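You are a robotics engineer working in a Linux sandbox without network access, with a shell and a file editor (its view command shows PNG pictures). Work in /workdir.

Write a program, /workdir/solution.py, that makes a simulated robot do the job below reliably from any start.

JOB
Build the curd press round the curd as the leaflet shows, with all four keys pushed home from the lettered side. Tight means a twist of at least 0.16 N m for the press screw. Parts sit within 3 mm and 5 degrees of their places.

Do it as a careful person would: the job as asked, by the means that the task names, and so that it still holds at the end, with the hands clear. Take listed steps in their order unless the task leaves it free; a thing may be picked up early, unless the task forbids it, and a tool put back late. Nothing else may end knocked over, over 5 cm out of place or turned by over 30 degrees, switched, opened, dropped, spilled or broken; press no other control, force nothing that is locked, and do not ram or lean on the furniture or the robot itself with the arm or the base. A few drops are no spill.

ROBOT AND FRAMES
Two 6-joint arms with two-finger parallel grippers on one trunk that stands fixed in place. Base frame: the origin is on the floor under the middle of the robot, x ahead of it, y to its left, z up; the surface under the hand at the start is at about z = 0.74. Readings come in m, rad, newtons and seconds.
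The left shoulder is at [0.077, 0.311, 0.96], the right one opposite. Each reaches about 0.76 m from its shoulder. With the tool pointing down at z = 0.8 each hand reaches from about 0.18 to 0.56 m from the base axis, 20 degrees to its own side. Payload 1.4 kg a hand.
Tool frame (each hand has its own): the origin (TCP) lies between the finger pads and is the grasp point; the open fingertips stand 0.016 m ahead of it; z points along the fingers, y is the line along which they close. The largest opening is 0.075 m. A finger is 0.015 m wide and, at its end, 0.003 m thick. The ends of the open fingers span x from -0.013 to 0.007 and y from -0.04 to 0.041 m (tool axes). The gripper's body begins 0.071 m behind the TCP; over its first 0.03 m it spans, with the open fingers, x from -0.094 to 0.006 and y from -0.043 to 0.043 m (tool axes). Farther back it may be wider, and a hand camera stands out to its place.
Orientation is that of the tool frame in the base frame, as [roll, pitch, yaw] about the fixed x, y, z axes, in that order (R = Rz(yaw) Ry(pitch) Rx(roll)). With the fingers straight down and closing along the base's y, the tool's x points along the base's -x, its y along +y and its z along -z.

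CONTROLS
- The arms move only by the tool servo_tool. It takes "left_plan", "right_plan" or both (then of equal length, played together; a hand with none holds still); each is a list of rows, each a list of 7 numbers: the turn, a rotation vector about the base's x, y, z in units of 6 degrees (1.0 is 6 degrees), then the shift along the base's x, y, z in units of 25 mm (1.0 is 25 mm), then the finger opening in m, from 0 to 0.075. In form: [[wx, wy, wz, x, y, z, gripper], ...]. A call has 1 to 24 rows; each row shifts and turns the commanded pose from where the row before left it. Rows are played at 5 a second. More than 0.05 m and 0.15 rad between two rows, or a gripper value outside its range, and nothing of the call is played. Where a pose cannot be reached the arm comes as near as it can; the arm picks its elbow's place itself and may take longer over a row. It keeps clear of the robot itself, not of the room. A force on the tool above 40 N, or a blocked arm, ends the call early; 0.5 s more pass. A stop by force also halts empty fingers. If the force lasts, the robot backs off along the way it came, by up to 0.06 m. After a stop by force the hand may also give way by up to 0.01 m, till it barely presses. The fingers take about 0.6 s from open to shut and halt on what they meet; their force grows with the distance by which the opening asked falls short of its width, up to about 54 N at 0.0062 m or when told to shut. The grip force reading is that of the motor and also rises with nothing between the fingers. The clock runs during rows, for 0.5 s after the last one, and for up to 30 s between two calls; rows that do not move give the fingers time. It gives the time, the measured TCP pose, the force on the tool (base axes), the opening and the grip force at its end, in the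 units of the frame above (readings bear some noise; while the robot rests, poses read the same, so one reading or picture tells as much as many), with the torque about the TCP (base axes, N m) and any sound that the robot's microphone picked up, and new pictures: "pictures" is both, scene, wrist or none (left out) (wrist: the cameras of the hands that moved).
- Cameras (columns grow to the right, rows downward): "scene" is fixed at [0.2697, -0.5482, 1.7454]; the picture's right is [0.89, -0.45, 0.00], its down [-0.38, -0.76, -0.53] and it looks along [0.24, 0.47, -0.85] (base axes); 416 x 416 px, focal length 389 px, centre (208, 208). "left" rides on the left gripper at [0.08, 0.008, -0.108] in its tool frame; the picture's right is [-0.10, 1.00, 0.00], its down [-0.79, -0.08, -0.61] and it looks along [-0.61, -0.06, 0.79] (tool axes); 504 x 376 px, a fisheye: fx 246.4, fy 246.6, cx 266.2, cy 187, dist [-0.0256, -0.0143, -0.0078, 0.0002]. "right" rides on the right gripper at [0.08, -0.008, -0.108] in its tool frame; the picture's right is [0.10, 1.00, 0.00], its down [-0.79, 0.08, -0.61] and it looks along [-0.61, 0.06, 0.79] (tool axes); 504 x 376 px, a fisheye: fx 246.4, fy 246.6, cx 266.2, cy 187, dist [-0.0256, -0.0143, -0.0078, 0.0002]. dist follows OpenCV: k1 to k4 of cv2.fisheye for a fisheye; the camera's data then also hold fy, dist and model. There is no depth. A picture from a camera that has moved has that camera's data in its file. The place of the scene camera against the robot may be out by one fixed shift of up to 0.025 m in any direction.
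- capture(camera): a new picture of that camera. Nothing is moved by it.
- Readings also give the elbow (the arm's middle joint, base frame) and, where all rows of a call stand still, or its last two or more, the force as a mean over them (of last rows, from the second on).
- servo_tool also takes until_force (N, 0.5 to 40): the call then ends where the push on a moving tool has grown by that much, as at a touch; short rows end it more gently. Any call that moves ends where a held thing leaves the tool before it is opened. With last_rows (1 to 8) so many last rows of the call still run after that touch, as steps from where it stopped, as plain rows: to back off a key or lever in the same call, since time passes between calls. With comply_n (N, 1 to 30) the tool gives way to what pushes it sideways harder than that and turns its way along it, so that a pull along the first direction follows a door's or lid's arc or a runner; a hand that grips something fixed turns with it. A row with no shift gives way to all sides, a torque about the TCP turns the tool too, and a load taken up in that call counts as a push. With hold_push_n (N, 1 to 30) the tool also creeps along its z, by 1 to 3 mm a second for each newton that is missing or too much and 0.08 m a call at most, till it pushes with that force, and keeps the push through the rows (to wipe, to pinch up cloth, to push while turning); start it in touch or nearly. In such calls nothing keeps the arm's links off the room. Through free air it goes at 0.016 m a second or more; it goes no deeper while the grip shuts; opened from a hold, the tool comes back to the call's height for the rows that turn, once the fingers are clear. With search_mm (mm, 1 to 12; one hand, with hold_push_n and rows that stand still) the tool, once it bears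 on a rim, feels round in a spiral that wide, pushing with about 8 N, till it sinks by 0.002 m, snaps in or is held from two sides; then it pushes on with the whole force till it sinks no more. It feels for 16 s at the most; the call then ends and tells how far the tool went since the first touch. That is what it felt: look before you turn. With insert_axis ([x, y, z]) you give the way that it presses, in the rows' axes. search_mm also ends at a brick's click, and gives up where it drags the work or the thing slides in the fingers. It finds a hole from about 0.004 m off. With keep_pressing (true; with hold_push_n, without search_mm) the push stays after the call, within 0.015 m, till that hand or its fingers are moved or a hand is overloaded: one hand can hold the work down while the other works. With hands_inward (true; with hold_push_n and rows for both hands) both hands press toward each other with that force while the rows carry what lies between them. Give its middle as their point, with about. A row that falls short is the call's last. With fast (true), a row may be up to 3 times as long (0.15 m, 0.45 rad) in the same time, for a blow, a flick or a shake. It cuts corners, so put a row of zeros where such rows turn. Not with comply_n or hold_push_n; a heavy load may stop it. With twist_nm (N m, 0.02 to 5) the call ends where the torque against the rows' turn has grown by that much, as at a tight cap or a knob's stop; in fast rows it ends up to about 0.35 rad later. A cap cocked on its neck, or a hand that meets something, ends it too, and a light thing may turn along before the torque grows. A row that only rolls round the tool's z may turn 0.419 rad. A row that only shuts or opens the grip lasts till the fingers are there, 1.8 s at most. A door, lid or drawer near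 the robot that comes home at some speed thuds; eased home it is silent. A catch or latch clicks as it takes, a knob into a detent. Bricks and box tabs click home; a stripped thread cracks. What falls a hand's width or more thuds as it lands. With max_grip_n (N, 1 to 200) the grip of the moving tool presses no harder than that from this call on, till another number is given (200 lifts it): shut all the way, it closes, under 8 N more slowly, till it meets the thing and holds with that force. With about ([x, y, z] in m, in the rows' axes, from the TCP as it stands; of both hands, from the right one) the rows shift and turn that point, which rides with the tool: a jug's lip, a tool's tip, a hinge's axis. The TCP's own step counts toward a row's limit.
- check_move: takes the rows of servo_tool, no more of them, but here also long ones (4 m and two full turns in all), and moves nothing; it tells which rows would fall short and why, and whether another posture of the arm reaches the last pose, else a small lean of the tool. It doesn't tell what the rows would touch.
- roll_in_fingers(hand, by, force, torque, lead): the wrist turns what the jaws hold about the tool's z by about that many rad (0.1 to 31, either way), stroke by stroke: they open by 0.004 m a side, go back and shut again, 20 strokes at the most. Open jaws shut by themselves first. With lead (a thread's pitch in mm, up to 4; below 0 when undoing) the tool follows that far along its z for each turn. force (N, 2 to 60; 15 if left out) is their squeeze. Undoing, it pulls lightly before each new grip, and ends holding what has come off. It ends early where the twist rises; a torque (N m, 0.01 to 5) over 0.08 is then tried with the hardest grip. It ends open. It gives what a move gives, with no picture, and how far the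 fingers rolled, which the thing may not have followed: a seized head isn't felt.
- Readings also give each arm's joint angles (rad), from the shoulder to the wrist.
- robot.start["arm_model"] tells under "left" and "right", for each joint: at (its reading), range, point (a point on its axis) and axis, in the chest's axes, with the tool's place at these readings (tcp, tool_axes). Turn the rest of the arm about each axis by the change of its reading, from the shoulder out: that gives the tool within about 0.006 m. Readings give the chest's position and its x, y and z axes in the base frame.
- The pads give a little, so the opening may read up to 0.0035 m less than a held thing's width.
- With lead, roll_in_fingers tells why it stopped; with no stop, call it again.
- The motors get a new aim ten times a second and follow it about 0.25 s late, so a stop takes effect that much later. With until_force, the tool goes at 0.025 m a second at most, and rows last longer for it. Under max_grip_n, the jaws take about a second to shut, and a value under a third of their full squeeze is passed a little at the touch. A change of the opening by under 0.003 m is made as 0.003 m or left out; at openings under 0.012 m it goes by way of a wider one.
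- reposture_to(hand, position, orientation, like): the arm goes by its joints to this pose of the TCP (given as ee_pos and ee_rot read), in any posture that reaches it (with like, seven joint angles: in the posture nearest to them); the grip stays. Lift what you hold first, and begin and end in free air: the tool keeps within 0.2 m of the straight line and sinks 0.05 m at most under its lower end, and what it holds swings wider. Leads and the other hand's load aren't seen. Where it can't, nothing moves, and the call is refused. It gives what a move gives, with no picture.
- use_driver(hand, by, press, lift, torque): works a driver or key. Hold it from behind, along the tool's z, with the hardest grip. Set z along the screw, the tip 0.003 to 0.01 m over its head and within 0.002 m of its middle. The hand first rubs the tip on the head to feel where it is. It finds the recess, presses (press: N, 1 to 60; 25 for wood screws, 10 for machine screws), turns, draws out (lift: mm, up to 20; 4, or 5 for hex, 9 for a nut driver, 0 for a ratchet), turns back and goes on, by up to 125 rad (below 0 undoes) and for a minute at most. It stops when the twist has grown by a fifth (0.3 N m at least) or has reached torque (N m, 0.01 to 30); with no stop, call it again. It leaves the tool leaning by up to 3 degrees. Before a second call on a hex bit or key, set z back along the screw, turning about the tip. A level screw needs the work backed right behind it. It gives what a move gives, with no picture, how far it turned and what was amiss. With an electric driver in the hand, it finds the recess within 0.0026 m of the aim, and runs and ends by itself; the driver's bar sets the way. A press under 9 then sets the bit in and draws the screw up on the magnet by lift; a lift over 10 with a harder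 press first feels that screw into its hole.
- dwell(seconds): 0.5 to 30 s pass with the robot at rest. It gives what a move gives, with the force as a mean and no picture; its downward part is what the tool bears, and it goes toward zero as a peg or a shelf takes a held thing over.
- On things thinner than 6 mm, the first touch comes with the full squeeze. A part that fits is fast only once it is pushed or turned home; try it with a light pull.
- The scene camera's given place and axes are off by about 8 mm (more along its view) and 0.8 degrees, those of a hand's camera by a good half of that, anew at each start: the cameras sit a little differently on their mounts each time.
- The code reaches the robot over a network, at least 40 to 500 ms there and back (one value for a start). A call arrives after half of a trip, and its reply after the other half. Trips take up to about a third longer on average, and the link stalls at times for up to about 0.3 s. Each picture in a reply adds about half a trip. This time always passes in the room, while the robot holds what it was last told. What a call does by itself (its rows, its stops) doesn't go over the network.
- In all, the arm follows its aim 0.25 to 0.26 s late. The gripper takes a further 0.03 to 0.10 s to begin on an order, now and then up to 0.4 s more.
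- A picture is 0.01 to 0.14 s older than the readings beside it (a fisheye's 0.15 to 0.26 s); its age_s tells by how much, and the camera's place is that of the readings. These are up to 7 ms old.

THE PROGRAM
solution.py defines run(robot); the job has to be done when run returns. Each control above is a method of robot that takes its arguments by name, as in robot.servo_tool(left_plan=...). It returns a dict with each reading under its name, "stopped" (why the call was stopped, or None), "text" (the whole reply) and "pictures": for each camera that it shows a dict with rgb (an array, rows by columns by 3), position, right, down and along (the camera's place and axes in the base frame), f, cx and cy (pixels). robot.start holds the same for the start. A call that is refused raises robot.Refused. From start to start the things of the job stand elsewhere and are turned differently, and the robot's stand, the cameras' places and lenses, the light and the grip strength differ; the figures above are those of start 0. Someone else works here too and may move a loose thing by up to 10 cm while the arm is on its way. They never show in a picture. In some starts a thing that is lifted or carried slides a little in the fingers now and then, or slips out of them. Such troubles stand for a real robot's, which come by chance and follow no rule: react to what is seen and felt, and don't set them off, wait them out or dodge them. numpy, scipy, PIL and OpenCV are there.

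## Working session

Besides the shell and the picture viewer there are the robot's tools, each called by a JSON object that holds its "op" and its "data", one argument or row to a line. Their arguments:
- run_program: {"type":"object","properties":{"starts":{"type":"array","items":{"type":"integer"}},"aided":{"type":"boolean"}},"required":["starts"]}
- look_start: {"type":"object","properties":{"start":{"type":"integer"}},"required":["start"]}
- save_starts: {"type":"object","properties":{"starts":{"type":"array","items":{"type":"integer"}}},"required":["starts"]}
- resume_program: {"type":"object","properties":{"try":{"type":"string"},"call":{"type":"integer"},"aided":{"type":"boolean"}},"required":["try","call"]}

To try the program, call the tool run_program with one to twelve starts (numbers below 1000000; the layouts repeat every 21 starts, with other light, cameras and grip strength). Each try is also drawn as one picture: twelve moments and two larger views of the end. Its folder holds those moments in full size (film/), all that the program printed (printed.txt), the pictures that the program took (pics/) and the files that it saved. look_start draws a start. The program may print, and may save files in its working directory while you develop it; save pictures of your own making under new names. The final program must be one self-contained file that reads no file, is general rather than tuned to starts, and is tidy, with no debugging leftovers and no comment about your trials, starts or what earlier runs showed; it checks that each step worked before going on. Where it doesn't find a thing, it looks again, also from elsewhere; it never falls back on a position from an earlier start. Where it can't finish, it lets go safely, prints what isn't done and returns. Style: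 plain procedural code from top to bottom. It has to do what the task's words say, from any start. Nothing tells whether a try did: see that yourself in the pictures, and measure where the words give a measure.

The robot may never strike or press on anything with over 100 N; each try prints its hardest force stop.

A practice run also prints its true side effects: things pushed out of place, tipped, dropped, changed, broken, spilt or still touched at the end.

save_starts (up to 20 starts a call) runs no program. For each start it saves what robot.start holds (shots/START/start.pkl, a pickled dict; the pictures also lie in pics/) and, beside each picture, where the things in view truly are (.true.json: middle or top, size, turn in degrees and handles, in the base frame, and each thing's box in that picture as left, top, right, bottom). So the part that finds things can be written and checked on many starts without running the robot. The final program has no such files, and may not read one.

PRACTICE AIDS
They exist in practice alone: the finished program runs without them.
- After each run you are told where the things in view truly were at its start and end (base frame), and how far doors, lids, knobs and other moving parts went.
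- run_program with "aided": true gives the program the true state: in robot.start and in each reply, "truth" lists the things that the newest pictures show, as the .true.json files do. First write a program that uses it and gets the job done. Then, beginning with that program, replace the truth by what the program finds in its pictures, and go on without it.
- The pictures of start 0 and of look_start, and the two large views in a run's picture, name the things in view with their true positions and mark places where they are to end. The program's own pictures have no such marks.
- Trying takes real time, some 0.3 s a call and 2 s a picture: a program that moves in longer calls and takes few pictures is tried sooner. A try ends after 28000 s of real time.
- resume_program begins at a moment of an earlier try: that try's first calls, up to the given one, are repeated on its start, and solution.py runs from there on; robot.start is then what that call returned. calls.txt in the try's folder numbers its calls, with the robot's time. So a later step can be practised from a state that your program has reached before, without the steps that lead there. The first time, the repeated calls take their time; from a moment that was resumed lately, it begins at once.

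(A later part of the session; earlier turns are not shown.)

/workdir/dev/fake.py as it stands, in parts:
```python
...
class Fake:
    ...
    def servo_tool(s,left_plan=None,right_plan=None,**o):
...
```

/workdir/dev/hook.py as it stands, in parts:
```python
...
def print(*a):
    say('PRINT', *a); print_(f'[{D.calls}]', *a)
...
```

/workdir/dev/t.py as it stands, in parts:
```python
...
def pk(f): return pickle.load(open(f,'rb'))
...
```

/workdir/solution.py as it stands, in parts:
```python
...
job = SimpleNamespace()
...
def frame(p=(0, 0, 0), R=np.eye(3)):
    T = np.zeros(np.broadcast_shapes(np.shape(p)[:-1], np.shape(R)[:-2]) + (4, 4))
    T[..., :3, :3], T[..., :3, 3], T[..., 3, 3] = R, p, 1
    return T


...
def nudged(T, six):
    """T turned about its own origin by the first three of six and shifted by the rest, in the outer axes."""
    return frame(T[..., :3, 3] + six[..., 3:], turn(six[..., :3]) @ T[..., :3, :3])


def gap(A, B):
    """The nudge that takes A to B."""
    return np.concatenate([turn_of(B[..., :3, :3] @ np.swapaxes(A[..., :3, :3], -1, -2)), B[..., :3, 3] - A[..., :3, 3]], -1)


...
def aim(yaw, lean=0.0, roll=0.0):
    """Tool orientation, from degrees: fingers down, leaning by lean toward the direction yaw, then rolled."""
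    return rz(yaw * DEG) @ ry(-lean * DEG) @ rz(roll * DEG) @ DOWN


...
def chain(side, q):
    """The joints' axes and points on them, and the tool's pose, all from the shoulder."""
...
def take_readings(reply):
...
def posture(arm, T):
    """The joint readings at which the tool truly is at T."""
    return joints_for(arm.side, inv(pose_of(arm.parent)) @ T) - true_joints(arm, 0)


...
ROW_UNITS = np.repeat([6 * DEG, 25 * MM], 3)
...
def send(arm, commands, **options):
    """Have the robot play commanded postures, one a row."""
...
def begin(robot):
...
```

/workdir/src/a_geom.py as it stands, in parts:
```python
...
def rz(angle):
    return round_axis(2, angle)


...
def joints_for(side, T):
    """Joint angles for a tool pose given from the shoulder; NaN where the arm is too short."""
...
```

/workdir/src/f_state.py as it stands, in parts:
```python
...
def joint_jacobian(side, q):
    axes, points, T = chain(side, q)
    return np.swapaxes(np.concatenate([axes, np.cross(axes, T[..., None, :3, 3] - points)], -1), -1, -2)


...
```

```bash
cd /workdir; cat > dev/x8.py <<'E'
exec(open('/workdir/dev/truth.py').read())
np.set_printoptions(precision=1,floatmode='fixed',sign=' ',linewidth=220)
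M=pk('runs/012_start0/moves.pkl')
q0=np.delete(M[0][4]['left_joint angles'],2);T0=M[0][3]
print(M[0][4].keys()); print(M[0][4]['left_joint angles'],M[0][4]['left_ee_pos'],M[0][4]['left_ee_rot'],M[0][4]['left_elbow'])
for tag,steps,C,T,r in M[10:90]:
    c=joints_for(1,C);q=joints_for(1,T);j=np.delete(r['left_joint angles'],2)
    print(f'{tag:6s}','cmd',(c-q0)*1e3,'j',((j-q0)*1e3).round().astype(int),'q-j',(q-j)*1e3,'elb',((np.array(r['left_elbow'])-M[0][4]['left_elbow'])*1e3), 'R',np.array(r['right_ee_pos'])*1e3)
E
python3 dev/x8.py | cut -c1-220
```

```text
dict_keys(['stopped', 'text', 'time', 'left_ee_pos', 'left_ee_rot', 'left_contact_force', 'left_mean force', 'left_ft_torque', 'left_gripper_width', 'left_gripper_force', 'left_joint angles', 'left_elbow', 'right_ee_pos'
[0.632, 0.885, 0.0, 0.949, 1.232, 1.585, 0.37] [0.4182, 0.0211, 0.8782] [-3.128, 0.075, 2.882] [0.2409, 0.1678, 1.1271]
z0.001 cmd [  3.3  10.9 -14.5   4.7   6.2   3.2] j [ 0  0 -1  0  0  0] q-j [-0.0  2.4 -2.2  1.6  0.4  1.3] elb [ 0.1 -0.7  0.0] R [ 306.4 -139.6  977.5]
z0.001 cmd [  3.3  10.9 -14.5   4.7   6.2   3.2] j [ 0  2 -1  0  0  0] q-j [-0.0  0.4 -1.8  1.2  0.4  1.3] elb [ 0.1 -0.7  0.0] R [ 306.4 -139.6  977.5]
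z0.01  cmd [  3.3  10.9 -14.6   4.8   6.2   3.2] j [ 0  2 -1  0  0  0] q-j [-0.0  0.4 -1.8  1.2  0.4  1.3] elb [ 0.1 -0.7  0.0] R [ 306.4 -139.6  977.5]
z0.01  cmd [  3.3  10.9 -14.6   4.8   6.2   3.2] j [ 0  2 -1  0  0  0] q-j [-0.0  0.4 -1.8  1.2  0.4  1.3] elb [ 0.1 -0.7  0.0] R [ 306.4 -139.6  977.5]
z0.01  cmd [  3.3  10.9 -14.7   4.8   6.2   3.2] j [ 0  2 -1  0  0  0] q-j [ 0.3 -2.2  2.6 -2.5  1.1  0.6] elb [ 0.1 -0.7  0.0] R [ 306.4 -139.6  977.5]
z0.01  cmd [  3.3  10.9 -14.7   4.9   6.2   3.2] j [ 0  2 -1  0  0  0] q-j [ 0.2 -1.7  1.8 -2.1  1.1  0.5] elb [ 0.1 -0.7  0.0] R [ 306.4 -139.6  977.5]
z0.01  cmd [  3.3  10.9 -14.7   4.9   6.2   3.2] j [ 0  2 -1  0  0  0] q-j [ 0.2 -1.7  1.8 -2.1  1.1  0.5] elb [ 0.1 -0.7  0.0] R [ 306.4 -139.6  977.5]
z0.01  cmd [  3.3  10.9 -14.8   4.9   6.2   3.2] j [ 0  2 -1  0  0  0] q-j [ 0.2 -1.7  1.8 -2.1  1.1  0.5] elb [ 0.1 -0.7  0.0] R [ 306.4 -139.6  977.5]
z0.01  cmd [  3.3  10.9 -14.8   5.0   6.2   3.2] j [ 0  2 -1  0  2  0] q-j [ 0.2 -1.7  1.8 -2.1 -0.9  0.5] elb [ 0.1 -0.7  0.0] R [ 306.4 -139.6  977.5]
z0.01  cmd [  3.3  10.9 -14.8   5.0   6.2   3.2] j [ 0  2 -1  0  2  0] q-j [ 0.2 -1.7  1.8 -2.1 -0.9  0.5] elb [ 0.1 -0.7  0.0] R [ 306.4 -139.6  977.5]
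z0.01  cmd [  3.3  10.9 -14.9   5.1   6.2   3.2] j [ 0  2 -1  0  2  0] q-j [ 0.2 -1.7  1.8 -2.1 -0.9  0.5] elb [ 0.1 -0.7  0.0] R [ 306.4 -139.6  977.5]
z0.01  cmd [  3.3  10.9 -14.9   5.1   6.2   3.2] j [ 0  2 -1  0  2  0] q-j [ 0.2 -1.7  2.2 -2.5 -0.9  0.5] elb [ 0.1 -0.7  0.0] R [ 306.4 -139.7  977.5]
z0.01  cmd [  3.3  10.9 -15.0   5.1   6.2   3.2] j [ 0  2 -1  0  2  0] q-j [ 0.2 -1.7  2.2 -2.5 -0.9  0.5] elb [ 0.1 -0.7  0.0] R [ 306.4 -139.7  977.5]
z0.01  cmd [  3.3  10.9 -15.0   5.2   6.2   3.2] j [ 0  2 -1  0  2  0] q-j [ 0.2 -1.7  2.2 -2.5 -0.9  0.5] elb [ 0.1 -0.7  0.0] R [ 306.4 -139.7  977.5]
z0.1   cmd [  3.3  10.9 -15.4   5.6   6.2   3.2] j [ 2  5 -8  2  2  2] q-j [-0.4 -0.3 -0.5  0.7 -0.9 -1.1] elb [ 0.3 -1.0 -1.0] R [ 306.4 -139.6  977.5]
z0.1   cmd [  3.3  10.9 -15.8   6.0   6.2   3.2] j [ 2  5 -8  2  2  0] q-j [-1.1  1.8 -3.0  1.1 -1.0  0.2] elb [ 1.3 -0.7 -1.1] R [ 306.4 -139.6  977.5]
z0.1   cmd [  3.3  10.9 -16.1   6.3   6.2   3.2] j [  2   5 -12   2   2   0] q-j [-0.8  3.6 -6.1  5.4 -0.6  0.4] elb [ 1.3 -0.7 -1.1] R [ 306.4 -139.6  977.5]
z0.1   cmd [  3.3  10.8 -16.5   6.7   6.2   3.2] j [  2   7 -14   4   2   4] q-j [ 0.6  1.0 -2.0  2.1 -0.4 -1.2] elb [ 1.0 -1.7 -1.0] R [ 306.4 -139.6  977.5]
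z0.1   cmd [  3.3  10.8 -16.9   7.1   6.2   3.2] j [  2   7 -19   7   2   4] q-j [-0.1  1.1 -0.2 -0.5 -1.6 -1.9] elb [ 1.0 -1.7 -1.0] R [ 306.4 -139.6  977.5]
z0.1   cmd [  3.3  10.8 -17.3   7.5   6.2   3.2] j [  2   9 -19   7   2   4] q-j [-0.1 -0.9 -0.2 -0.5 -1.6 -1.9] elb [ 1.0 -1.7 -1.0] R [ 306.4 -139.6  977.5]
z0.1   cmd [  3.3  10.8 -17.6   7.9   6.2   3.2] j [  2   9 -19   7   2   4] q-j [ 0.1 -0.5 -0.9 -0.2 -1.6 -1.7] elb [ 1.0 -1.7 -1.0] R [ 306.4 -139.6  977.5]
z0.1   cmd [  3.3  10.8 -18.0   8.3   6.2   3.2] j [  2   9 -20   9   2   4] q-j [ 0.2 -1.9  0.6 -1.3 -1.6 -1.6] elb [ 1.0 -1.7 -1.0] R [ 306.4 -139.6  977.5]
z0.1   cmd [  3.3  10.8 -18.4   8.7   6.2   3.2] j [  2   9 -20   9   2   4] q-j [ 0.2 -1.9  0.6 -1.3 -1.6 -1.6] elb [ 1.0 -1.7 -1.0] R [ 306.4 -139.6  977.5]
z0.1   cmd [  3.3  10.8 -18.8   9.1   6.2   3.2] j [  3   9 -20   9   2   4] q-j [-0.7 -1.5 -0.1 -1.0 -1.5 -1.5] elb [ 1.0 -1.7 -1.0] R [ 306.4 -139.6  977.5]
z0.1   cmd [  3.3  10.8 -19.2   9.5   6.2   3.2] j [  3   9 -20   9   2   4] q-j [-0.8 -1.1 -0.9 -0.6 -1.6 -1.6] elb [ 1.0 -1.7 -1.0] R [ 306.4 -139.6  977.5]
z0.1   cmd [  3.3  10.8 -19.5   9.8   6.2   3.2] j [  3   9 -20   9   2   4] q-j [-0.8 -1.1 -0.9 -0.6 -1.6 -1.6] elb [ 1.0 -1.7 -1.0] R [ 306.4 -139.6  977.5]
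z0.3   cmd [  3.3  10.7 -20.7  11.0   6.2   3.2] j [  3   9 -22   9   2   4] q-j [-0.8 -1.1  1.1 -0.6 -1.6 -1.6] elb [ 1.0 -1.7 -1.0] R [ 306.4 -139.6  977.5]
z0.3   cmd [  3.3  10.7 -21.8  12.2   6.2   3.2] j [  3   9 -22   9   2   4] q-j [-0.6 -0.7  0.4 -0.3 -1.5 -1.4] elb [ 1.0 -1.7 -1.0] R [ 306.4 -139.6  977.5]
z0.3   cmd [  3.3  10.7 -23.0  13.4   6.2   3.2] j [  3   9 -22   9   2   4] q-j [-0.6 -0.7  0.4 -0.3 -1.5 -1.4] elb [ 1.0 -1.7 -1.0] R [ 306.4 -139.6  977.5]
z0.3   cmd [  3.3  10.7 -24.1  14.5   6.2   3.2] j [  3  10 -27  14   2   4] q-j [-0.3 -1.0  0.6 -1.2 -1.5 -1.1] elb [ 1.1 -1.6 -2.0] R [ 306.4 -139.6  977.5]
z0.3   cmd [  3.3  10.7 -25.3  15.7   6.2   3.2] j [  3  10 -27  14   2   4] q-j [-0.3 -1.9  2.2 -1.9 -1.5 -1.1] elb [ 1.1 -1.6 -2.0] R [ 306.4 -139.6  977.5]
z0.3   cmd [  3.3  10.7 -26.5  16.9   6.2   3.2] j [  3  12 -36  18   2   4] q-j [-0.3  2.6 -3.5  0.5 -0.8 -1.2] elb [ 1.1 -1.6 -2.0] R [ 306.4 -139.6  977.5]
z0.3   cmd [  3.3  10.6 -27.6  18.1   6.2   3.2] j [  2  14 -38  18   2   4] q-j [-0.1  2.3 -3.2  2.4 -1.6 -1.9] elb [ 1.1 -1.6 -3.0] R [ 306.4 -139.6  977.5]
z0.3   cmd [  3.3  10.6 -28.8  19.2   6.2   3.2] j [  2  14 -38  18   2   4] q-j [-0.1  2.3 -3.2  2.4 -1.6 -1.9] elb [ 2.0 -1.8 -3.0] R [ 306.4 -139.6  977.5]
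z0.3   cmd [  3.3  10.6 -30.0  20.4   6.2   3.2] j [  2  14 -38  21   2   4] q-j [ 0.2  0.5 -1.8  2.3 -0.4 -1.6] elb [ 2.0 -1.8 -3.0] R [ 306.4 -139.6  977.5]
z0.3   cmd [  3.3  10.6 -31.2  21.6   6.2   3.2] j [  2  14 -38  21   2   4] q-j [ 0.3 -1.8  2.1 -1.2  0.3 -1.5] elb [ 0.9 -1.8 -3.1] R [ 306.4 -139.6  977.5]
z0.3   cmd [  3.3  10.6 -32.3  22.8   6.2   3.2] j [  3  14 -41  25   2   4] q-j [-0.2  1.1 -3.5  2.4 -0.4 -1.0] elb [ 0.9 -1.8 -3.1] R [ 306.4 -139.6  977.5]
z0.3   cmd [  3.3  10.6 -33.5  24.0   6.2   3.2] j [  3  14 -41  25   2   4] q-j [-0.2  2.0 -5.0  3.1 -0.4 -0.9] elb [ 0.9 -1.8 -3.1] R [ 306.4 -139.6  977.5]
z1     cmd [  3.3  10.6 -37.5  28.0   6.2   3.2] j [  2  14 -41  26   2   4] q-j [ 0.1 -0.3 -1.6  1.8 -0.8 -1.6] elb [ 0.9 -1.8 -3.1] R [ 306.4 -139.6  977.5]
z1     cmd [  3.3  10.7 -41.5  32.0   6.2   3.2] j [  3  14 -45  33   2   4] q-j [ 0.1 -0.3 -1.0  0.9  0.5  0.4] elb [ 1.2 -1.9 -1.8] R [ 306.4 -139.6  977.5]
z1     cmd [  3.3  10.7 -45.6  36.0   6.2   3.2] j [  3  14 -45  33   2   4] q-j [ 0.1 -0.3 -1.0  0.9  0.5  0.4] elb [ 1.2 -1.9 -1.8] R [ 306.3 -139.6  977.5]
z1     cmd [  3.3  10.8 -49.7  40.0   6.2   3.2] j [  2  12 -54  39   2   4] q-j [-0.5 -1.4  5.1 -2.1 -1.6 -0.2] elb [ 1.2 -1.9 -1.8] R [ 306.3 -139.6  977.5]
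z1     cmd [  3.3  10.9 -53.9  44.1   6.2   3.2] j [  0  12 -55  46   2   4] q-j [ 0.2  2.7 -3.0  0.6 -0.4 -1.4] elb [ 2.1 -1.6 -2.2] R [ 306.3 -139.6  977.5]
z1     cmd [  3.3  11.1 -58.1  48.1   6.2   3.2] j [  2  12 -66  49   2   4] q-j [-0.6  0.5  1.0 -0.4  0.5  0.6] elb [ 1.2 -1.9 -2.0] R [ 306.4 -139.6  977.5]
z1     cmd [  3.3  11.2 -62.4  52.2   6.2   3.2] j [  2  14 -71  56   2   4] q-j [ 0.6 -1.5 -0.2 -0.2  0.1 -0.2] elb [ 1.2 -1.9 -2.0] R [ 306.3 -139.6  977.5]
z1     cmd [  3.3  11.4 -66.7  56.4   6.2   3.2] j [  2  14 -71  58   2   4] q-j [-0.5 -0.6 -1.7  0.2 -0.7 -0.3] elb [ 2.1 -1.7 -2.1] R [ 306.3 -139.6  977.5]
z1     cmd [  3.3  11.6 -71.1  60.5   6.2   3.2] j [  2  12 -73  61   2   4] q-j [ 0.5  2.4 -2.9  1.6 -0.6 -1.1] elb [ 1.2 -1.7 -2.1] R [ 306.3 -139.6  977.5]
z1     cmd [  3.3  11.9 -75.5  64.7   6.2   3.2] j [  2  12 -82  68   2   4] q-j [-0.0  1.7 -1.8  1.1 -0.8 -1.7] elb [ 1.2 -1.7 -2.1] R [ 306.3 -139.6  977.5]
z1     cmd [  3.3  12.1 -79.9  68.9   6.2   3.2] j [  2  12 -82  67   2   4] q-j [ 0.3  1.4 -0.7  0.3 -0.4 -1.4] elb [ 1.2 -1.7 -2.1] R [ 306.3 -139.6  977.5]
z1     cmd [  3.3  12.4 -84.5  73.1   6.2   3.2] j [  2  16 -97  75   2   4] q-j [ 0.8 -1.7  2.4 -1.1 -0.7 -0.1] elb [ 1.9 -1.7 -3.2] R [ 306.3 -139.6  977.5]
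y0.3   cmd [  2.8  11.3 -82.4  72.1   6.1   2.7] j [  2  16 -97  75   2   4] q-j [ 1.0  2.0 -3.8  3.9  0.4  0.2] elb [ 1.9 -1.7 -3.2] R [ 306.3 -139.6  977.5]
y0.3   cmd [  2.3  10.1 -80.3  71.2   6.1   2.2] j [  2  16 -90  75   2   4] q-j [ 0.1 -0.4  0.9  0.1  0.4 -0.6] elb [ 1.9 -1.7 -3.2] R [ 306.3 -139.6  977.5]
y0.3   cmd [  1.8   9.0 -78.2  70.2   6.1   1.7] j [  2  16 -90  75   2   4] q-j [ 0.1 -0.4  0.9  0.1  0.4 -0.6] elb [ 1.9 -1.7 -3.2] R [ 306.3 -139.6  977.5]
y0.3   cmd [  1.3   7.9 -76.1  69.3   6.0   1.2] j [  2  16 -89  75   2   4] q-j [-0.8  1.2 -2.5  2.7 -0.3 -0.3] elb [ 1.9 -1.7 -3.2] R [ 306.3 -139.6  977.5]
y0.3   cmd [  0.8   6.7 -74.0  68.3   6.0   0.7] j [  2  16 -82  74   2   4] q-j [-1.5  0.4 -0.7  0.7 -1.2 -0.9] elb [ 1.9 -1.7 -3.2] R [ 306.3 -139.6  977.5]
y0.3   cmd [  0.3   5.6 -72.0  67.4   6.0   0.2] j [  2  16 -82  74   2   4] q-j [-1.4 -0.1  0.2  0.3 -1.2 -0.8] elb [ 1.9 -1.7 -3.2] R [ 306.3 -139.6  977.6]
y0.3   cmd [ -0.2   4.4 -69.9  66.5   5.9  -0.3] j [  2  16 -82  74   2   4] q-j [-1.4 -0.1  0.2  0.3 -1.2 -0.8] elb [ 1.9 -1.7 -3.2] R [ 306.3 -139.6  977.6]
y0.3   cmd [ -0.7   3.3 -67.9  65.5   5.9  -0.8] j [  2  16 -82  74   2   4] q-j [-1.4 -0.1  0.2  0.3 -1.2 -0.8] elb [ 1.9 -1.7 -3.2] R [ 306.3 -139.6  977.6]
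y0.3   cmd [ -1.2   2.2 -65.8  64.6   5.8  -1.3] j [  0  16 -78  74   2   4] q-j [-0.6  1.7 -5.3  2.6 -0.1 -1.0] elb [ 1.9 -1.7 -3.2] R [ 306.3 -139.6  977.6]
y0.3   cmd [ -1.7   1.1 -63.8  63.7   5.8  -1.8] j [  0  16 -78  74   2   4] q-j [-0.8  1.3 -4.6  2.3 -0.1 -1.2] elb [ 1.9 -1.7 -3.2] R [ 306.3 -139.6  977.6]
y0.3   cmd [ -2.2  -0.0 -61.8  62.8   5.8  -2.3] j [  0  12 -68  70   2   2] q-j [-1.0  0.0 -1.1  1.2 -0.3  0.6] elb [ 2.2 -0.7 -2.1] R [ 306.3 -139.6  977.6]
y0.3   cmd [ -2.7  -1.2 -59.8  61.9   5.7  -2.8] j [  0  10 -68  70   2   2] q-j [-0.8 -0.2  2.8 -2.3  0.4 -0.2] elb [ 2.2 -0.7 -2.1] R [ 306.3 -139.6  977.6]
y1     cmd [ -4.4  -4.8 -53.1  58.9   5.6  -4.5] j [ -2   5 -59  67   2   0] q-j [-0.3 -0.6  1.9 -2.5 -0.7  0.3] elb [ 1.2 -0.8 -1.0] R [ 306.3 -139.6  977.6]
y1     cmd [ -6.1  -8.5 -46.5  55.9   5.5  -6.2] j [ -2   0 -47  60   2   2] q-j [-0.3  1.3 -1.8  2.0  0.5 -1.6] elb [ 0.1  0.3 -0.2] R [ 306.3 -139.6  977.6]
y1     cmd [ -7.7 -12.1 -40.0  53.0   5.4  -7.9] j [ -5   0 -45  60   2  -2] q-j [ 0.0 -1.5  2.0 -1.1  0.3 -0.3] elb [ 1.0  0.2  0.1] R [ 306.3 -139.6  977.6]
y1     cmd [ -9.4 -15.6 -33.6  50.1   5.2  -9.6] j [ -5  -5 -41  61   2  -2] q-j [ 0.6  0.3 -1.0  0.1  0.4  0.3] elb [ 0.0  1.3  1.1] R [ 306.3 -139.6  977.6]
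y1     cmd [-11.1 -19.2 -27.3  47.2   5.1 -11.3] j [ -7  -9 -31  54   2  -3] q-j [-0.5  0.0 -0.4  0.8  0.2 -1.8] elb [ 0.0  2.3  1.9] R [ 306.3 -139.6  977.6]
y1     cmd [-12.8 -22.7 -21.0  44.4   5.0 -13.0] j [ -7  -9 -31  54   2  -3] q-j [-0.6  0.5 -1.3  1.2  0.2 -1.9] elb [ 0.0  2.3  1.9] R [ 306.3 -139.6  977.6]
y1     cmd [-14.5 -26.1 -14.8  41.6   4.8 -14.7] j [-11 -14 -22  51   2  -7] q-j [ 0.3  0.5 -0.0 -1.1 -0.0 -1.0] elb [-1.0  3.1  2.8] R [ 306.3 -139.6  977.6]
y1     cmd [-16.2 -29.6  -8.7  38.9   4.7 -16.4] j [-11 -18 -15  47   2  -9] q-j [-0.1  0.8 -0.8  0.4 -0.1  0.6] elb [-1.1  3.1  4.0] R [ 306.3 -139.6  977.6]
y1     cmd [-18.0 -32.9  -2.6  36.2   4.6 -18.1] j [-14 -23  -8  44   2 -12] q-j [-0.7 -0.8  2.2 -2.4 -0.5  0.0] elb [-0.9  4.2  4.9] R [ 306.3 -139.6  977.6]
y1     cmd [-19.7 -36.3   3.4  33.5   4.5 -19.8] j [-14 -23  -8  44   2 -12] q-j [-0.5 -0.4  1.6 -2.1 -0.5  0.2] elb [-0.9  4.2  4.9] R [ 306.3 -139.6  977.6]
y1     cmd [-21.4 -39.6   9.4  30.9   4.3 -21.5] j [-16 -25  -3  40   2 -14] q-j [-1.1 -1.4  1.1  0.3 -0.7 -0.4] elb [-0.9  5.4  4.8] R [ 306.3 -139.6  977.6]
y1     cmd [-23.1 -42.9  15.2  28.2   4.2 -23.2] j [-19 -33  13  35   2 -17] q-j [-0.1 -0.3  1.2 -1.3  0.4  0.6] elb [-2.0  6.2  6.9] R [ 306.3 -139.6  977.6]
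toggle cmd [-26.7 -27.9 -31.5  59.8   3.9 -26.8] j [-23 -30 -33  58   2 -21] q-j [-0.4 -0.7  0.5 -0.6  0.1 -0.1] elb [-0.9  7.2  6.1] R [ 306.3 -139.6  977.6]
toggle cmd [-23.1 -42.9  15.2  28.2   4.2 -23.2] j [-21 -30  11  35   2 -21] q-j [-0.8  1.9 -2.1  2.4 -1.3  0.1] elb [-0.6  6.3  5.8] R [ 306.3 -139.6  977.6]
toggle cmd [-26.7 -27.9 -31.5  59.8   3.9 -26.8] j [-25 -32 -20  51   2 -21] q-j [ 1.4  1.4 -1.4  0.6  0.2 -0.2] elb [-0.9  7.3  5.9] R [ 306.3 -139.6  977.6]
toggle cmd [-23.1 -42.9  15.2  28.2   4.2 -23.2] j [-21 -33  18  33   2 -21] q-j [-0.7 -1.5  1.8 -0.7  0.0  0.1] elb [-1.9  7.2  6.9] R [ 306.3 -139.6  977.6]
toggle cmd [-26.7 -27.9 -31.5  59.8   3.9 -26.8] j [-25 -35 -26  53   2 -23] q-j [ 1.2  3.3 -3.9  2.8 -0.1  0.4] elb [-1.9  7.2  6.9] R [ 306.3 -139.6  977.6]
toggle cmd [-23.1 -42.9  15.2  28.2   4.2 -23.2] j [-23 -35  13  33   2 -21] q-j [-0.4 -1.9  2.1 -0.3 -0.9 -1.8] elb [-1.9  7.2  6.9] R [ 306.3 -139.6  977.6]
```

```bash
cd /workdir; cat > dev/x9.py <<'E'
exec(open('/workdir/dev/truth.py').read())
from scipy.optimize import minimize, least_squares
np.set_printoptions(precision=2,floatmode='fixed',sign=' ',linewidth=220)
sets=[]
for s in (0,1,2):
    M=pk(f'runs/012_start{s}/moves.pkl')
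    M=[m for m in M if m[0] not in ('repost',)]
    sets.append((f'12.{s}',[m[0] for m in M],[joints_for(1,m[2])[None] for m in M],np.array([joints_for(1,m[3]) for m in M])))
for s in (0,4):
    M=pk(f'runs/011_start{s}/moves.pkl')
    sets.append((f'11.{s}',[m[0] for m in M],[np.array(m[2]) for m in M],np.array([m[3] for m in M])))
W=np.r_[[250]*3,[1000]*3]
for name,tags,C,Q in sets:
    print(name,len(Q),Q.mean(0),Q.std(0)*1e3)
    def res(p):
        b,d=p[:6]*1e-3,np.abs(p[6:12])*1e-3;out=[]
        for k in range(1,len(Q)):
            q=Q[k-1]
            for c in C[k]: q=np.clip(q,c-b-d,c-b+d)
            out.append(joint_jacobian(1,Q[k])@(Q[k]-q)*W)
        return np.array(out)
    r=least_squares(lambda p:res(p).ravel(),np.r_[np.zeros(6),2,5,3,3,3,3],diff_step=0.05,x_scale=1)
    E=res(r.x);print(' bias',r.x[:6],'band',abs(r.x[6:]),'rms',E.std(0),'none',res(np.zeros(12)).std(0))
    R=rz(Q[:,0].mean());El=np.c_[E[:,:3]@R.T,E[:,3:]@R.T]
    print(' radial frame',El.std(0),'autocorr',[round(np.corrcoef(El[1:,a],El[:-1,a])[0,1],2) for a in range(6)])
    for t in dict.fromkeys(tags[1:]): print('    ',t,np.sqrt((El[np.array(tags[1:])==t]**2).mean(0)))
E
python3 dev/x9.py | cut -c1-220
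```

```text
12.0 100 [ 0.63  0.88  0.92  1.26  1.59  0.37] [  9.39  16.49  30.66  27.48   0.74   9.21]
 bias [-0.15 -4.78  3.97 -4.89  4.06 11.46] band [  3.44   8.42   6.97   6.67   1.53  17.99] rms [ 0.41  0.59  0.17  0.84  0.59  0.79] none [ 1.18  1.43  0.28  1.11  1.17  1.90]
 radial frame [ 0.15  0.70  0.17  0.94  0.40  0.79] autocorr [np.float64(-0.13), np.float64(0.02), np.float64(-0.25), np.float64(0.55), np.float64(-0.45), np.float64(-0.05)]
     z0.001 [ 0.05  0.53  0.04  1.43  0.05  0.18]
     z0.01 [ 0.04  0.22  0.07  1.29  0.02  0.07]
     z0.1 [ 0.09  0.19  0.10  0.28  0.31  0.32]
     z0.3 [ 0.13  0.59  0.01  0.82  0.15  0.44]
     z1 [ 0.21  0.98  0.25  0.82  0.43  1.43]
     y0.3 [ 0.15  0.53  0.13  0.55  0.27  0.37]
     y1 [ 0.14  0.29  0.03  0.51  0.50  0.48]
     toggle [ 0.23  1.32  0.31  1.21  0.73  1.46]
12.1 80 [ 0.64  0.90  0.92  1.24  1.59  0.37] [  6.20  21.81  46.75  25.49   6.75   9.17]
 bias [-3.04 -2.94  5.95 -4.13 -0.64 -1.18] band [ 3.67  6.38  0.78  1.74  3.52  3.63] rms [ 0.61  0.85  0.59  0.70  1.19  1.59] none [ 1.41  1.66  0.81  1.21  1.70  2.87]
 radial frame [ 0.50  0.92  0.59  0.79  1.13  1.59] autocorr [np.float64(0.11), np.float64(-0.16), np.float64(0.05), np.float64(0.35), np.float64(0.57), np.float64(0.35)]
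     plain [ 0.52  0.76  0.58  0.68  1.32  1.63]
     tiny [ 0.49  0.74  0.52  0.72  1.21  1.87]
     slow [ 0.64  0.95  0.61  0.92  0.89  1.59]
     until [ 0.41  1.19  0.75  0.79  1.11  1.31]
     fast [ 0.37  0.93  0.42  0.88  1.08  1.49]
12.2 48 [ 0.64  0.90  0.94  1.23  1.59  0.37] [  5.55  23.18  46.93  23.18   6.52  10.50]
 bias [-1.12  2.87 -6.37  1.35 -0.84  0.73] band [ 2.16  7.94  2.24  3.10  3.82  3.15] rms [ 0.69  0.86  0.50  0.81  0.90  1.30] none [ 1.59  1.93  0.77  1.21  1.24  2.96]
 radial frame [ 0.54  0.96  0.50  1.02  0.65  1.30] autocorr [np.float64(-0.06), np.float64(-0.26), np.float64(-0.11), np.float64(0.51), np.float64(0.53), np.float64(-0.04)]
     comply [ 0.54  0.93  0.55  0.83  0.50  1.02]
     twist [ 0.39  0.93  0.44  1.30  0.76  1.81]
     about [ 0.65  1.03  0.53  0.85  0.67  0.87]
11.0 132 [ 0.64  0.90  1.00  1.17  1.60  0.38] [ 10.54  14.17  17.87  23.77  19.79  21.19]
 bias [-0.54  0.21 -3.98  0.30 -0.76 -0.21] band [ 3.06  6.20  1.09  1.12  4.24  3.34] rms [ 0.70  0.89  0.58  0.83  0.78  1.43] none [ 1.19  1.36  0.91  0.95  1.19  2.23]
 radial frame [ 0.52  1.00  0.58  0.95  0.64  1.43] autocorr [np.float64(0.18), np.float64(0.09), np.float64(0.2), np.float64(0.3), np.float64(0.14), np.float64(0.16)]
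     n1 [ 0.59  1.18  0.75  0.97  0.78  1.36]
     still [ 0.60  0.87  0.20  0.85  0.39  1.66]
     n3 [ 0.59  1.15  0.62  1.04  0.77  1.68]
     n6 [ 0.53  0.96  0.47  0.71  0.50  1.35]
     dither0 [ 0.32  0.76  0.37  1.17  0.24  1.19]
     dither1 [ 0.43  0.73  0.41  0.79  0.44  0.96]
     creep [ 0.50  0.97  0.67  1.01  0.78  1.51]
11.4 132 [ 0.64  0.91  1.00  1.17  1.60  0.38] [ 10.88  14.84  17.93  23.71  20.09  21.73]
 bias [ 0.23 -0.61 -2.35 -0.46 -0.30  0.09] band [ 2.78  5.95  1.36  1.48  4.30  3.14] rms [ 0.72  0.77  0.51  0.91  0.79  1.18] none [ 1.11  1.21  0.82  1.12  1.09  2.26]
 radial frame [ 0.51  0.92  0.51  0.97  0.72  1.18] autocorr [np.float64(0.05), np.float64(-0.06), np.float64(0.05), np.float64(0.36), np.float64(0.09), np.float64(0.04)]
     n1 [ 0.56  1.05  0.63  1.28  0.85  1.40]
     still [ 0.33  0.66  0.54  0.67  0.56  1.34]
     n3 [ 0.34  0.97  0.54  0.93  0.85  1.01]
     n6 [ 0.60  0.86  0.45  1.01  0.73  1.42]
     dither0 [ 0.51  0.77  0.39  0.80  0.51  0.69]
     dither1 [ 0.60  0.90  0.50  0.77  0.56  1.48]
     creep [ 0.58  0.99  0.47  0.87  0.68  0.80]
```

```bash
cd /workdir; cat > dev/exp4.py <<'E'
import pickle,os
def run(robot):
    begin(robot);arm=job.arms[0];out=[];s=int(os.getcwd().split('start')[-1])
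    home=posture(arm,frame([.42,.02,.88],aim(-15,5)))
    send(arm,list(np.linspace(arm.command,home,20)[1:]))
    C=[chain(1,home)[2]]
    def go(steps,tag,**o):
        steps=np.array(steps,float)
        r=robot.servo_tool(left_plan=[[*map(float,x/ROW_UNITS),.075] for x in steps],**o);take_readings(r)
        for x in steps: C[0]=nudged(C[0],x)
        out.append((tag,steps,C[0],chain(1,arm.q)[2],r))
    z=np.zeros(6);E=np.eye(6)*1e-3
    away=gap(chain(1,home)[2],chain(1,home+np.array([.02,-.04,.05,-.04,.02,.02]))[2])
    def loop(d,tag,n=1,still=1): go([away,z]+[(d-away)/n]*n+[z]*still,tag)
    if s==0:
        for k in range(12): loop(z,'same')
        for k in range(20): loop(E[3]*.15,'x')
        for k in range(20): loop(E[5]*.15,'z')
    if s==1:
        for k in range(10): loop(z,'same5',5)
        for k in range(10): loop(z,'still5',1,5)
        for k in range(20): loop(E[4]*.15,'y',3)
    if s==2:
        for k in range(20): loop(E[1]*.5,'ry',3)
        for k in range(12): go([away,z],'out'); go([-away,z],'back')
    pickle.dump(out,open('moves.pkl','wb'))
E
cat src/*.py dev/exp4.py > solution.py
```

```text
(no output)
```

{"op": "run_program", "data": {
  "starts": [0,1,2]
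}}

```text
start 0: the program ran to its end; ended at 92 s after 53 calls; force stops 0; side effects: none; picture: runs/013_start0/film.png
truly, at the start (base frame, m): press base middle [0.459, -0.004, 0.762], turned -20.0 degrees; drain plate middle [0.423, 0.424, 0.755], turned -87.0 degrees; curd block middle [0.325, 0.465, 0.77], turned 42.0 degrees; grooved board middle [0.546, 0.411, 0.787], turned -87.0 degrees; end board middle [0.554, 0.256, 0.781], turned -87.0 degrees; press upright middle [0.484, -0.261, 0.763], turned 99.0 degrees; grooved board middle [0.491, 0.408, 0.787], turned -87.0 degrees; end board middle [0.5, 0.253, 0.781], turned -87.0 degrees; press upright middle [0.433, -0.254, 0.763], turned 99.0 degrees; long key middle [0.368, -0.167, 0.758], turned -97.0 degrees; long key middle [0.362, -0.217, 0.758], turned -97.0 degrees; short key middle [0.333, -0.263, 0.758], turned -97.0 degrees; short key middle [0.327, -0.313, 0.758], turned -97.0 degrees; press follower middle [0.406, 0.301, 0.765], turned -87.0 degrees; thrust pad middle [0.352, 0.25, 0.759], turned -32.0 degrees; press beam middle [0.552, -0.352, 0.761], turned 68.0 degrees
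truly, at the end (base frame, m): press base middle [0.459, -0.004, 0.762], turned -20.0 degrees; drain plate middle [0.423, 0.424, 0.755], turned -87.0 degrees; curd block middle [0.325, 0.465, 0.77], turned 42.0 degrees; grooved board middle [0.546, 0.411, 0.787], turned -87.0 degrees; end board middle [0.554, 0.256, 0.781], turned -87.0 degrees; press upright middle [0.484, -0.261, 0.763], turned 99.0 degrees; grooved board middle [0.491, 0.408, 0.787], turned -87.0 degrees; end board middle [0.5, 0.253, 0.781], turned -87.0 degrees; press upright middle [0.433, -0.254, 0.763], turned 99.0 degrees; long key middle [0.368, -0.167, 0.758], turned -97.0 degrees; long key middle [0.362, -0.217, 0.758], turned -97.0 degrees; short key middle [0.333, -0.263, 0.758], turned -97.0 degrees; short key middle [0.327, -0.313, 0.758], turned -97.0 degrees; press follower middle [0.406, 0.301, 0.765], turned -87.0 degrees; thrust pad middle [0.352, 0.25, 0.759], turned -32.0 degrees; press beam middle [0.552, -0.352, 0.761], turned 68.0 degrees

start 1: the program ran to its end; ended at 88 s after 41 calls; force stops 0; side effects: none; picture: runs/013_start1/film.png
truly, at the start (base frame, m): press base middle [0.503, 0.082, 0.762], turned 44.0 degrees; drain plate middle [0.468, 0.47, 0.755], turned -90.0 degrees; curd block middle [0.345, 0.388, 0.77], turned 3.0 degrees; grooved board middle [0.59, 0.45, 0.787], turned -90.0 degrees; end board middle [0.59, 0.295, 0.781], turned -90.0 degrees; press upright middle [0.531, -0.231, 0.763], turned 89.0 degrees; grooved board middle [0.535, 0.45, 0.787], turned -90.0 degrees; end board middle [0.535, 0.295, 0.781], turned -90.0 degrees; press upright middle [0.48, -0.22, 0.763], turned 89.0 degrees; long key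 middle [0.425, -0.126, 0.758], turned -103.0 degrees; long key middle [0.414, -0.175, 0.758], turned -103.0 degrees; short key middle [0.38, -0.219, 0.758], turned -103.0 degrees; short key middle [0.369, -0.267, 0.758], turned -103.0 degrees; press follower middle [0.423, 0.271, 0.765], turned 3.0 degrees; thrust pad middle [0.642, 0.296, 0.749], turned 61.0 degrees; press beam middle [0.579, -0.279, 0.761], turned -103.0 degrees
truly, at the end (base frame, m): press base middle [0.503, 0.082, 0.762], turned 44.0 degrees; drain plate middle [0.468, 0.47, 0.755], turned -90.0 degrees; curd block middle [0.345, 0.388, 0.77], turned 3.0 degrees; grooved board middle [0.59, 0.45, 0.787], turned -90.0 degrees; end board middle [0.59, 0.295, 0.781], turned -90.0 degrees; press upright middle [0.531, -0.231, 0.763], turned 89.0 degrees; grooved board middle [0.535, 0.45, 0.787], turned -90.0 degrees; end board middle [0.535, 0.295, 0.781], turned -90.0 degrees; press upright middle [0.48, -0.22, 0.763], turned 89.0 degrees; long key middle [0.425, -0.126, 0.758], turned -103.0 degrees; long key middle [0.414, -0.175, 0.758], turned -103.0 degrees; short key middle [0.38, -0.219, 0.758], turned -103.0 degrees; short key middle [0.369, -0.267, 0.758], turned -103.0 degrees; press follower middle [0.423, 0.271, 0.765], turned 3.0 degrees; thrust pad middle [0.642, 0.296, 0.749], turned 61.0 degrees; press beam middle [0.579, -0.279, 0.761], turned -103.0 degrees

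start 2: the program ran to its end; ended at 67 s after 45 calls; force stops 0; side effects: none; picture: runs/013_start2/film.png
truly, at the start (base frame, m): press base middle [0.47, -0.054, 0.762], turned 27.0 degrees; drain plate middle [0.49, 0.343, 0.755], turned -95.0 degrees; curd block middle [0.366, 0.372, 0.77], turned 23.0 degrees; grooved board middle [0.61, 0.312, 0.787], turned -95.0 degrees; end board middle [0.596, 0.157, 0.781], turned -95.0 degrees; press upright middle [0.556, -0.371, 0.763], turned 98.0 degrees; grooved board middle [0.555, 0.317, 0.787], turned -95.0 degrees; end board middle [0.541, 0.162, 0.781], turned -95.0 degrees; press upright middle [0.504, -0.363, 0.763], turned 98.0 degrees; long key middle [0.443, -0.273, 0.758], turned -99.0 degrees; long key middle [0.435, -0.323, 0.758], turned -99.0 degrees; short key middle [0.404, -0.368, 0.758], turned -99.0 degrees; short key middle [0.396, -0.418, 0.758], turned -99.0 degrees; press follower middle [0.4, 0.127, 0.765], turned -25.0 degrees; thrust pad middle [0.634, 0.106, 0.749], turned 20.0 degrees; press beam middle [0.606, -0.416, 0.761], turned -99.0 degrees
truly, at the end (base frame, m): press base middle [0.47, -0.054, 0.762], turned 27.0 degrees; drain plate middle [0.49, 0.343, 0.755], turned -95.0 degrees; curd block middle [0.366, 0.372, 0.77], turned 23.0 degrees; grooved board middle [0.61, 0.312, 0.787], turned -95.0 degrees; end board middle [0.596, 0.157, 0.781], turned -95.0 degrees; press upright middle [0.556, -0.371, 0.763], turned 98.0 degrees; grooved board middle [0.555, 0.317, 0.787], turned -95.0 degrees; end board middle [0.541, 0.162, 0.781], turned -95.0 degrees; press upright middle [0.504, -0.363, 0.763], turned 98.0 degrees; long key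 middle [0.443, -0.273, 0.758], turned -99.0 degrees; long key middle [0.435, -0.323, 0.758], turned -99.0 degrees; short key middle [0.404, -0.368, 0.758], turned -99.0 degrees; short key middle [0.396, -0.418, 0.758], turned -99.0 degrees; press follower middle [0.4, 0.127, 0.765], turned -25.0 degrees; thrust pad middle [0.634, 0.106, 0.749], turned 20.0 degrees; press beam middle [0.606, -0.416, 0.761], turned -99.0 degrees
```

```bash
cd /workdir; cat > dev/x8.py <<'E'
exec(open('/workdir/dev/truth.py').read())
np.set_printoptions(precision=1,floatmode='fixed',sign=' ',linewidth=220)
for s in (0,1,2):
  M=pk(f'runs/013_start{s}/moves.pkl')
  for tag in dict.fromkeys(m[0] for m in M):
    I=[i for i,m in enumerate(M) if m[0]==tag]
    E=np.array([gap(M[i][2],M[i][3])*1e3 for i in I])
    print(s,tag,'off mean',E.mean(0),'std',E.std(0))
    for a in (1,3,4,5): print('    ',a,E[:,a])
E
python3 dev/x8.py | cut -c1-220
```

```text
0 same off mean [ -2.2 -12.2  -0.6  -0.4  -2.3   3.2] std [ 2.4  2.3  2.6  0.8  0.7  0.7]
     1 [-11.2 -14.1 -14.6 -10.8 -11.7 -10.8 -10.3  -7.9 -12.5 -11.7 -16.5 -14.6]
     3 [-0.9 -1.0  0.2 -1.0 -0.3 -1.8 -1.6 -0.2 -0.4  0.1  1.3  0.4]
     4 [-1.8 -2.4 -3.9 -1.4 -1.8 -2.3 -2.4 -1.9 -1.7 -1.9 -3.0 -2.8]
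     5 [ 3.0  2.9  4.2  3.2  3.5  2.7  2.6  1.7  3.1  3.4  4.2  3.8]
0 x off mean [ -2.9 -12.1  -2.4  -0.8  -2.5   3.2] std [ 2.4  2.7  2.1  0.9  0.6  0.6]
     1 [-13.6 -14.0 -13.6 -14.1 -11.0 -12.5 -10.7 -11.2  -9.2  -9.6 -14.6 -15.0 -12.2 -13.9 -15.6 -15.1  -8.3  -6.8 -14.4  -7.3]
     3 [ 1.1 -0.3 -0.8 -0.3 -1.0 -0.0  0.2  0.2  0.0 -1.1 -0.7 -0.2 -1.5 -1.8 -1.3 -0.6 -2.1 -2.3 -1.5 -1.5]
     4 [-2.0 -3.1 -2.6 -3.5 -2.2 -3.0 -2.3 -2.6 -1.9 -1.5 -2.4 -2.0 -2.0 -3.1 -2.8 -4.0 -2.2 -1.4 -2.3 -2.8]
     5 [ 3.5  3.5  3.1  3.8  2.7  3.2  2.7  3.1  3.4  2.4  2.9  3.6  2.4  2.9  3.2  4.3  4.1  3.0  3.3  1.8]
0 z off mean [ -2.7 -10.9  -1.8  -1.2  -2.4   3.6] std [ 2.3  3.2  1.8  0.5  0.6  1.1]
     1 [-13.1 -12.2 -12.2 -14.6 -10.6 -14.1  -7.8  -9.7  -3.5  -7.6 -11.2 -13.2 -16.3  -3.5 -12.2 -13.1  -9.0 -11.2 -12.2 -11.7]
     3 [-0.2 -1.0 -1.2 -1.9 -1.4 -0.8 -1.4 -1.4 -1.3 -1.1 -1.5 -1.2 -0.8 -1.0 -0.6 -0.2 -2.4 -1.0 -1.4 -1.0]
     4 [-3.1 -2.2 -2.3 -2.4 -2.0 -3.1 -3.1 -3.1 -2.3 -2.2 -2.4 -3.0 -3.6 -2.0 -2.8 -2.9 -1.1 -2.0 -1.0 -2.7]
     5 [ 3.4  3.3  3.3  3.9  3.6  3.5  2.0  2.9  0.9  2.2  3.7  4.7  4.7  2.2  5.1  4.4  4.3  4.4  3.9  4.6]
1 same5 off mean [-1.4 -6.7  0.9  0.1 -1.4  0.8] std [ 2.2  3.4  2.4  0.4  0.4  0.8]
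     1 [ -5.4 -10.1  -6.8 -13.0  -3.0 -10.3  -7.8  -4.9  -1.7  -4.4]
     3 [ 0.4  0.5  0.2 -0.2 -0.1 -0.1 -0.0 -0.3  1.1  0.1]
     4 [-0.4 -1.4 -1.1 -1.9 -1.3 -1.8 -1.7 -1.4 -1.4 -1.3]
     5 [ 1.2  1.8  0.7  2.3  0.4  1.3  0.0 -0.2 -0.4  0.2]
1 still5 off mean [-5.7 -4.7 -0.6 -0.3 -2.4  0.6] std [ 1.9  1.7  1.7  0.5  0.3  0.5]
     1 [-1.7 -6.3 -7.2 -4.1 -4.4 -5.6 -3.6 -6.1 -2.5 -5.1]
     3 [-0.2 -1.3  0.1  0.4 -0.2 -0.0 -0.5 -0.0 -0.0 -0.8]
     4 [-1.7 -2.7 -2.6 -2.7 -2.6 -2.8 -2.3 -2.6 -2.2 -2.1]
     5 [-0.1  0.5  0.7  1.1  1.0  0.7  0.7  0.8 -0.7  0.9]
1 y off mean [-6.1 -2.9  2.6  1.2 -2.5  0.1] std [ 2.0  2.3  2.7  0.7  0.6  0.5]
     1 [-3.6 -2.5 -2.2  0.7 -2.0 -4.4 -5.8 -1.7 -5.8 -6.3 -5.6  0.3 -0.2 -4.1  0.4 -2.0 -0.7 -5.6 -5.6 -0.7]
     3 [ 0.2  0.3  1.4  0.4  1.1  0.1  1.1  1.3  1.6  0.3  1.3  1.4  2.2  1.7  1.2  1.6  1.9  1.3  2.0  2.7]
     4 [-1.7 -1.5 -2.1 -1.6 -2.0 -2.4 -2.2 -2.5 -2.9 -2.5 -2.0 -2.7 -2.9 -3.7 -2.1 -2.5 -2.8 -3.1 -3.6 -3.1]
     5 [-0.1  0.1 -0.4 -0.8 -0.1  0.1  0.5 -0.6  0.3  0.0  1.0 -0.3 -0.1  0.5 -0.5  1.1 -0.2  0.5  0.3 -0.5]
2 ry off mean [ -2.9 -12.8   3.5   1.0   0.4   2.3] std [ 1.9  3.3  2.9  0.9  0.8  0.7]
     1 [-10.1 -12.7 -14.6  -8.3 -12.3  -7.4 -11.1 -10.8 -11.3 -11.9 -14.7 -15.2  -6.1 -15.3 -18.2 -12.4 -14.9 -18.8 -15.8 -14.9]
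     3 [ 0.2  0.6  1.1 -0.9  0.6 -0.4  0.7  1.1  0.8  0.7  0.6  0.2  1.3  1.4  2.4  2.5  1.9  1.6  1.6  2.4]
     4 [-0.8 -1.6  0.2 -0.8  0.4  0.4 -0.1  0.4  0.7  1.4  0.4  0.7  1.0 -0.6  1.5  0.0  1.7  0.6  0.7  0.5]
     5 [ 2.0  2.8  2.6  2.5  3.6  2.2  2.0  2.5  2.3  2.9  2.4  3.3  0.9  0.6  2.2  2.5  1.5  2.7  2.3  2.0]
2 out off mean [ 2.4  5.9  3.2  0.9  3.6 -4.2] std [ 2.2  3.5  1.9  0.8  0.6  1.3]
     1 [ 10.8   1.3   7.6   1.3   5.6   8.5   3.5   5.6   7.6   6.1  11.9   1.1]
     3 [ 1.3  1.0  0.1  0.2  0.6  1.5  2.7  1.2  1.7  1.2 -0.2  0.3]
     4 [ 4.2  3.9  4.1  3.3  4.4  4.4  2.3  3.6  2.8  3.1  3.3  3.8]
     5 [-6.4 -1.5 -5.0 -3.6 -5.7 -5.6 -3.5 -3.2 -4.0 -4.1 -5.1 -2.8]
2 back off mean [ -6.5 -15.6   2.4   1.2   0.7   2.8] std [ 2.4  2.9  2.7  1.0  0.7  1.1]
     1 [-20.7 -14.6  -9.6 -16.6 -15.6 -17.9 -15.8 -14.2 -12.0 -17.4 -14.4 -18.7]
     3 [ 2.2  1.6  0.1  0.9  0.9  1.6  0.6  2.5  1.3  2.0 -1.2  1.6]
     4 [ 1.0  1.5  2.1  0.9  0.8 -0.1 -0.4  0.1  0.3  0.5  0.1  1.5]
     5 [ 3.4  3.8  0.6  3.8  1.8  2.9  3.3  3.3  2.7  4.3  1.3  2.4]
```

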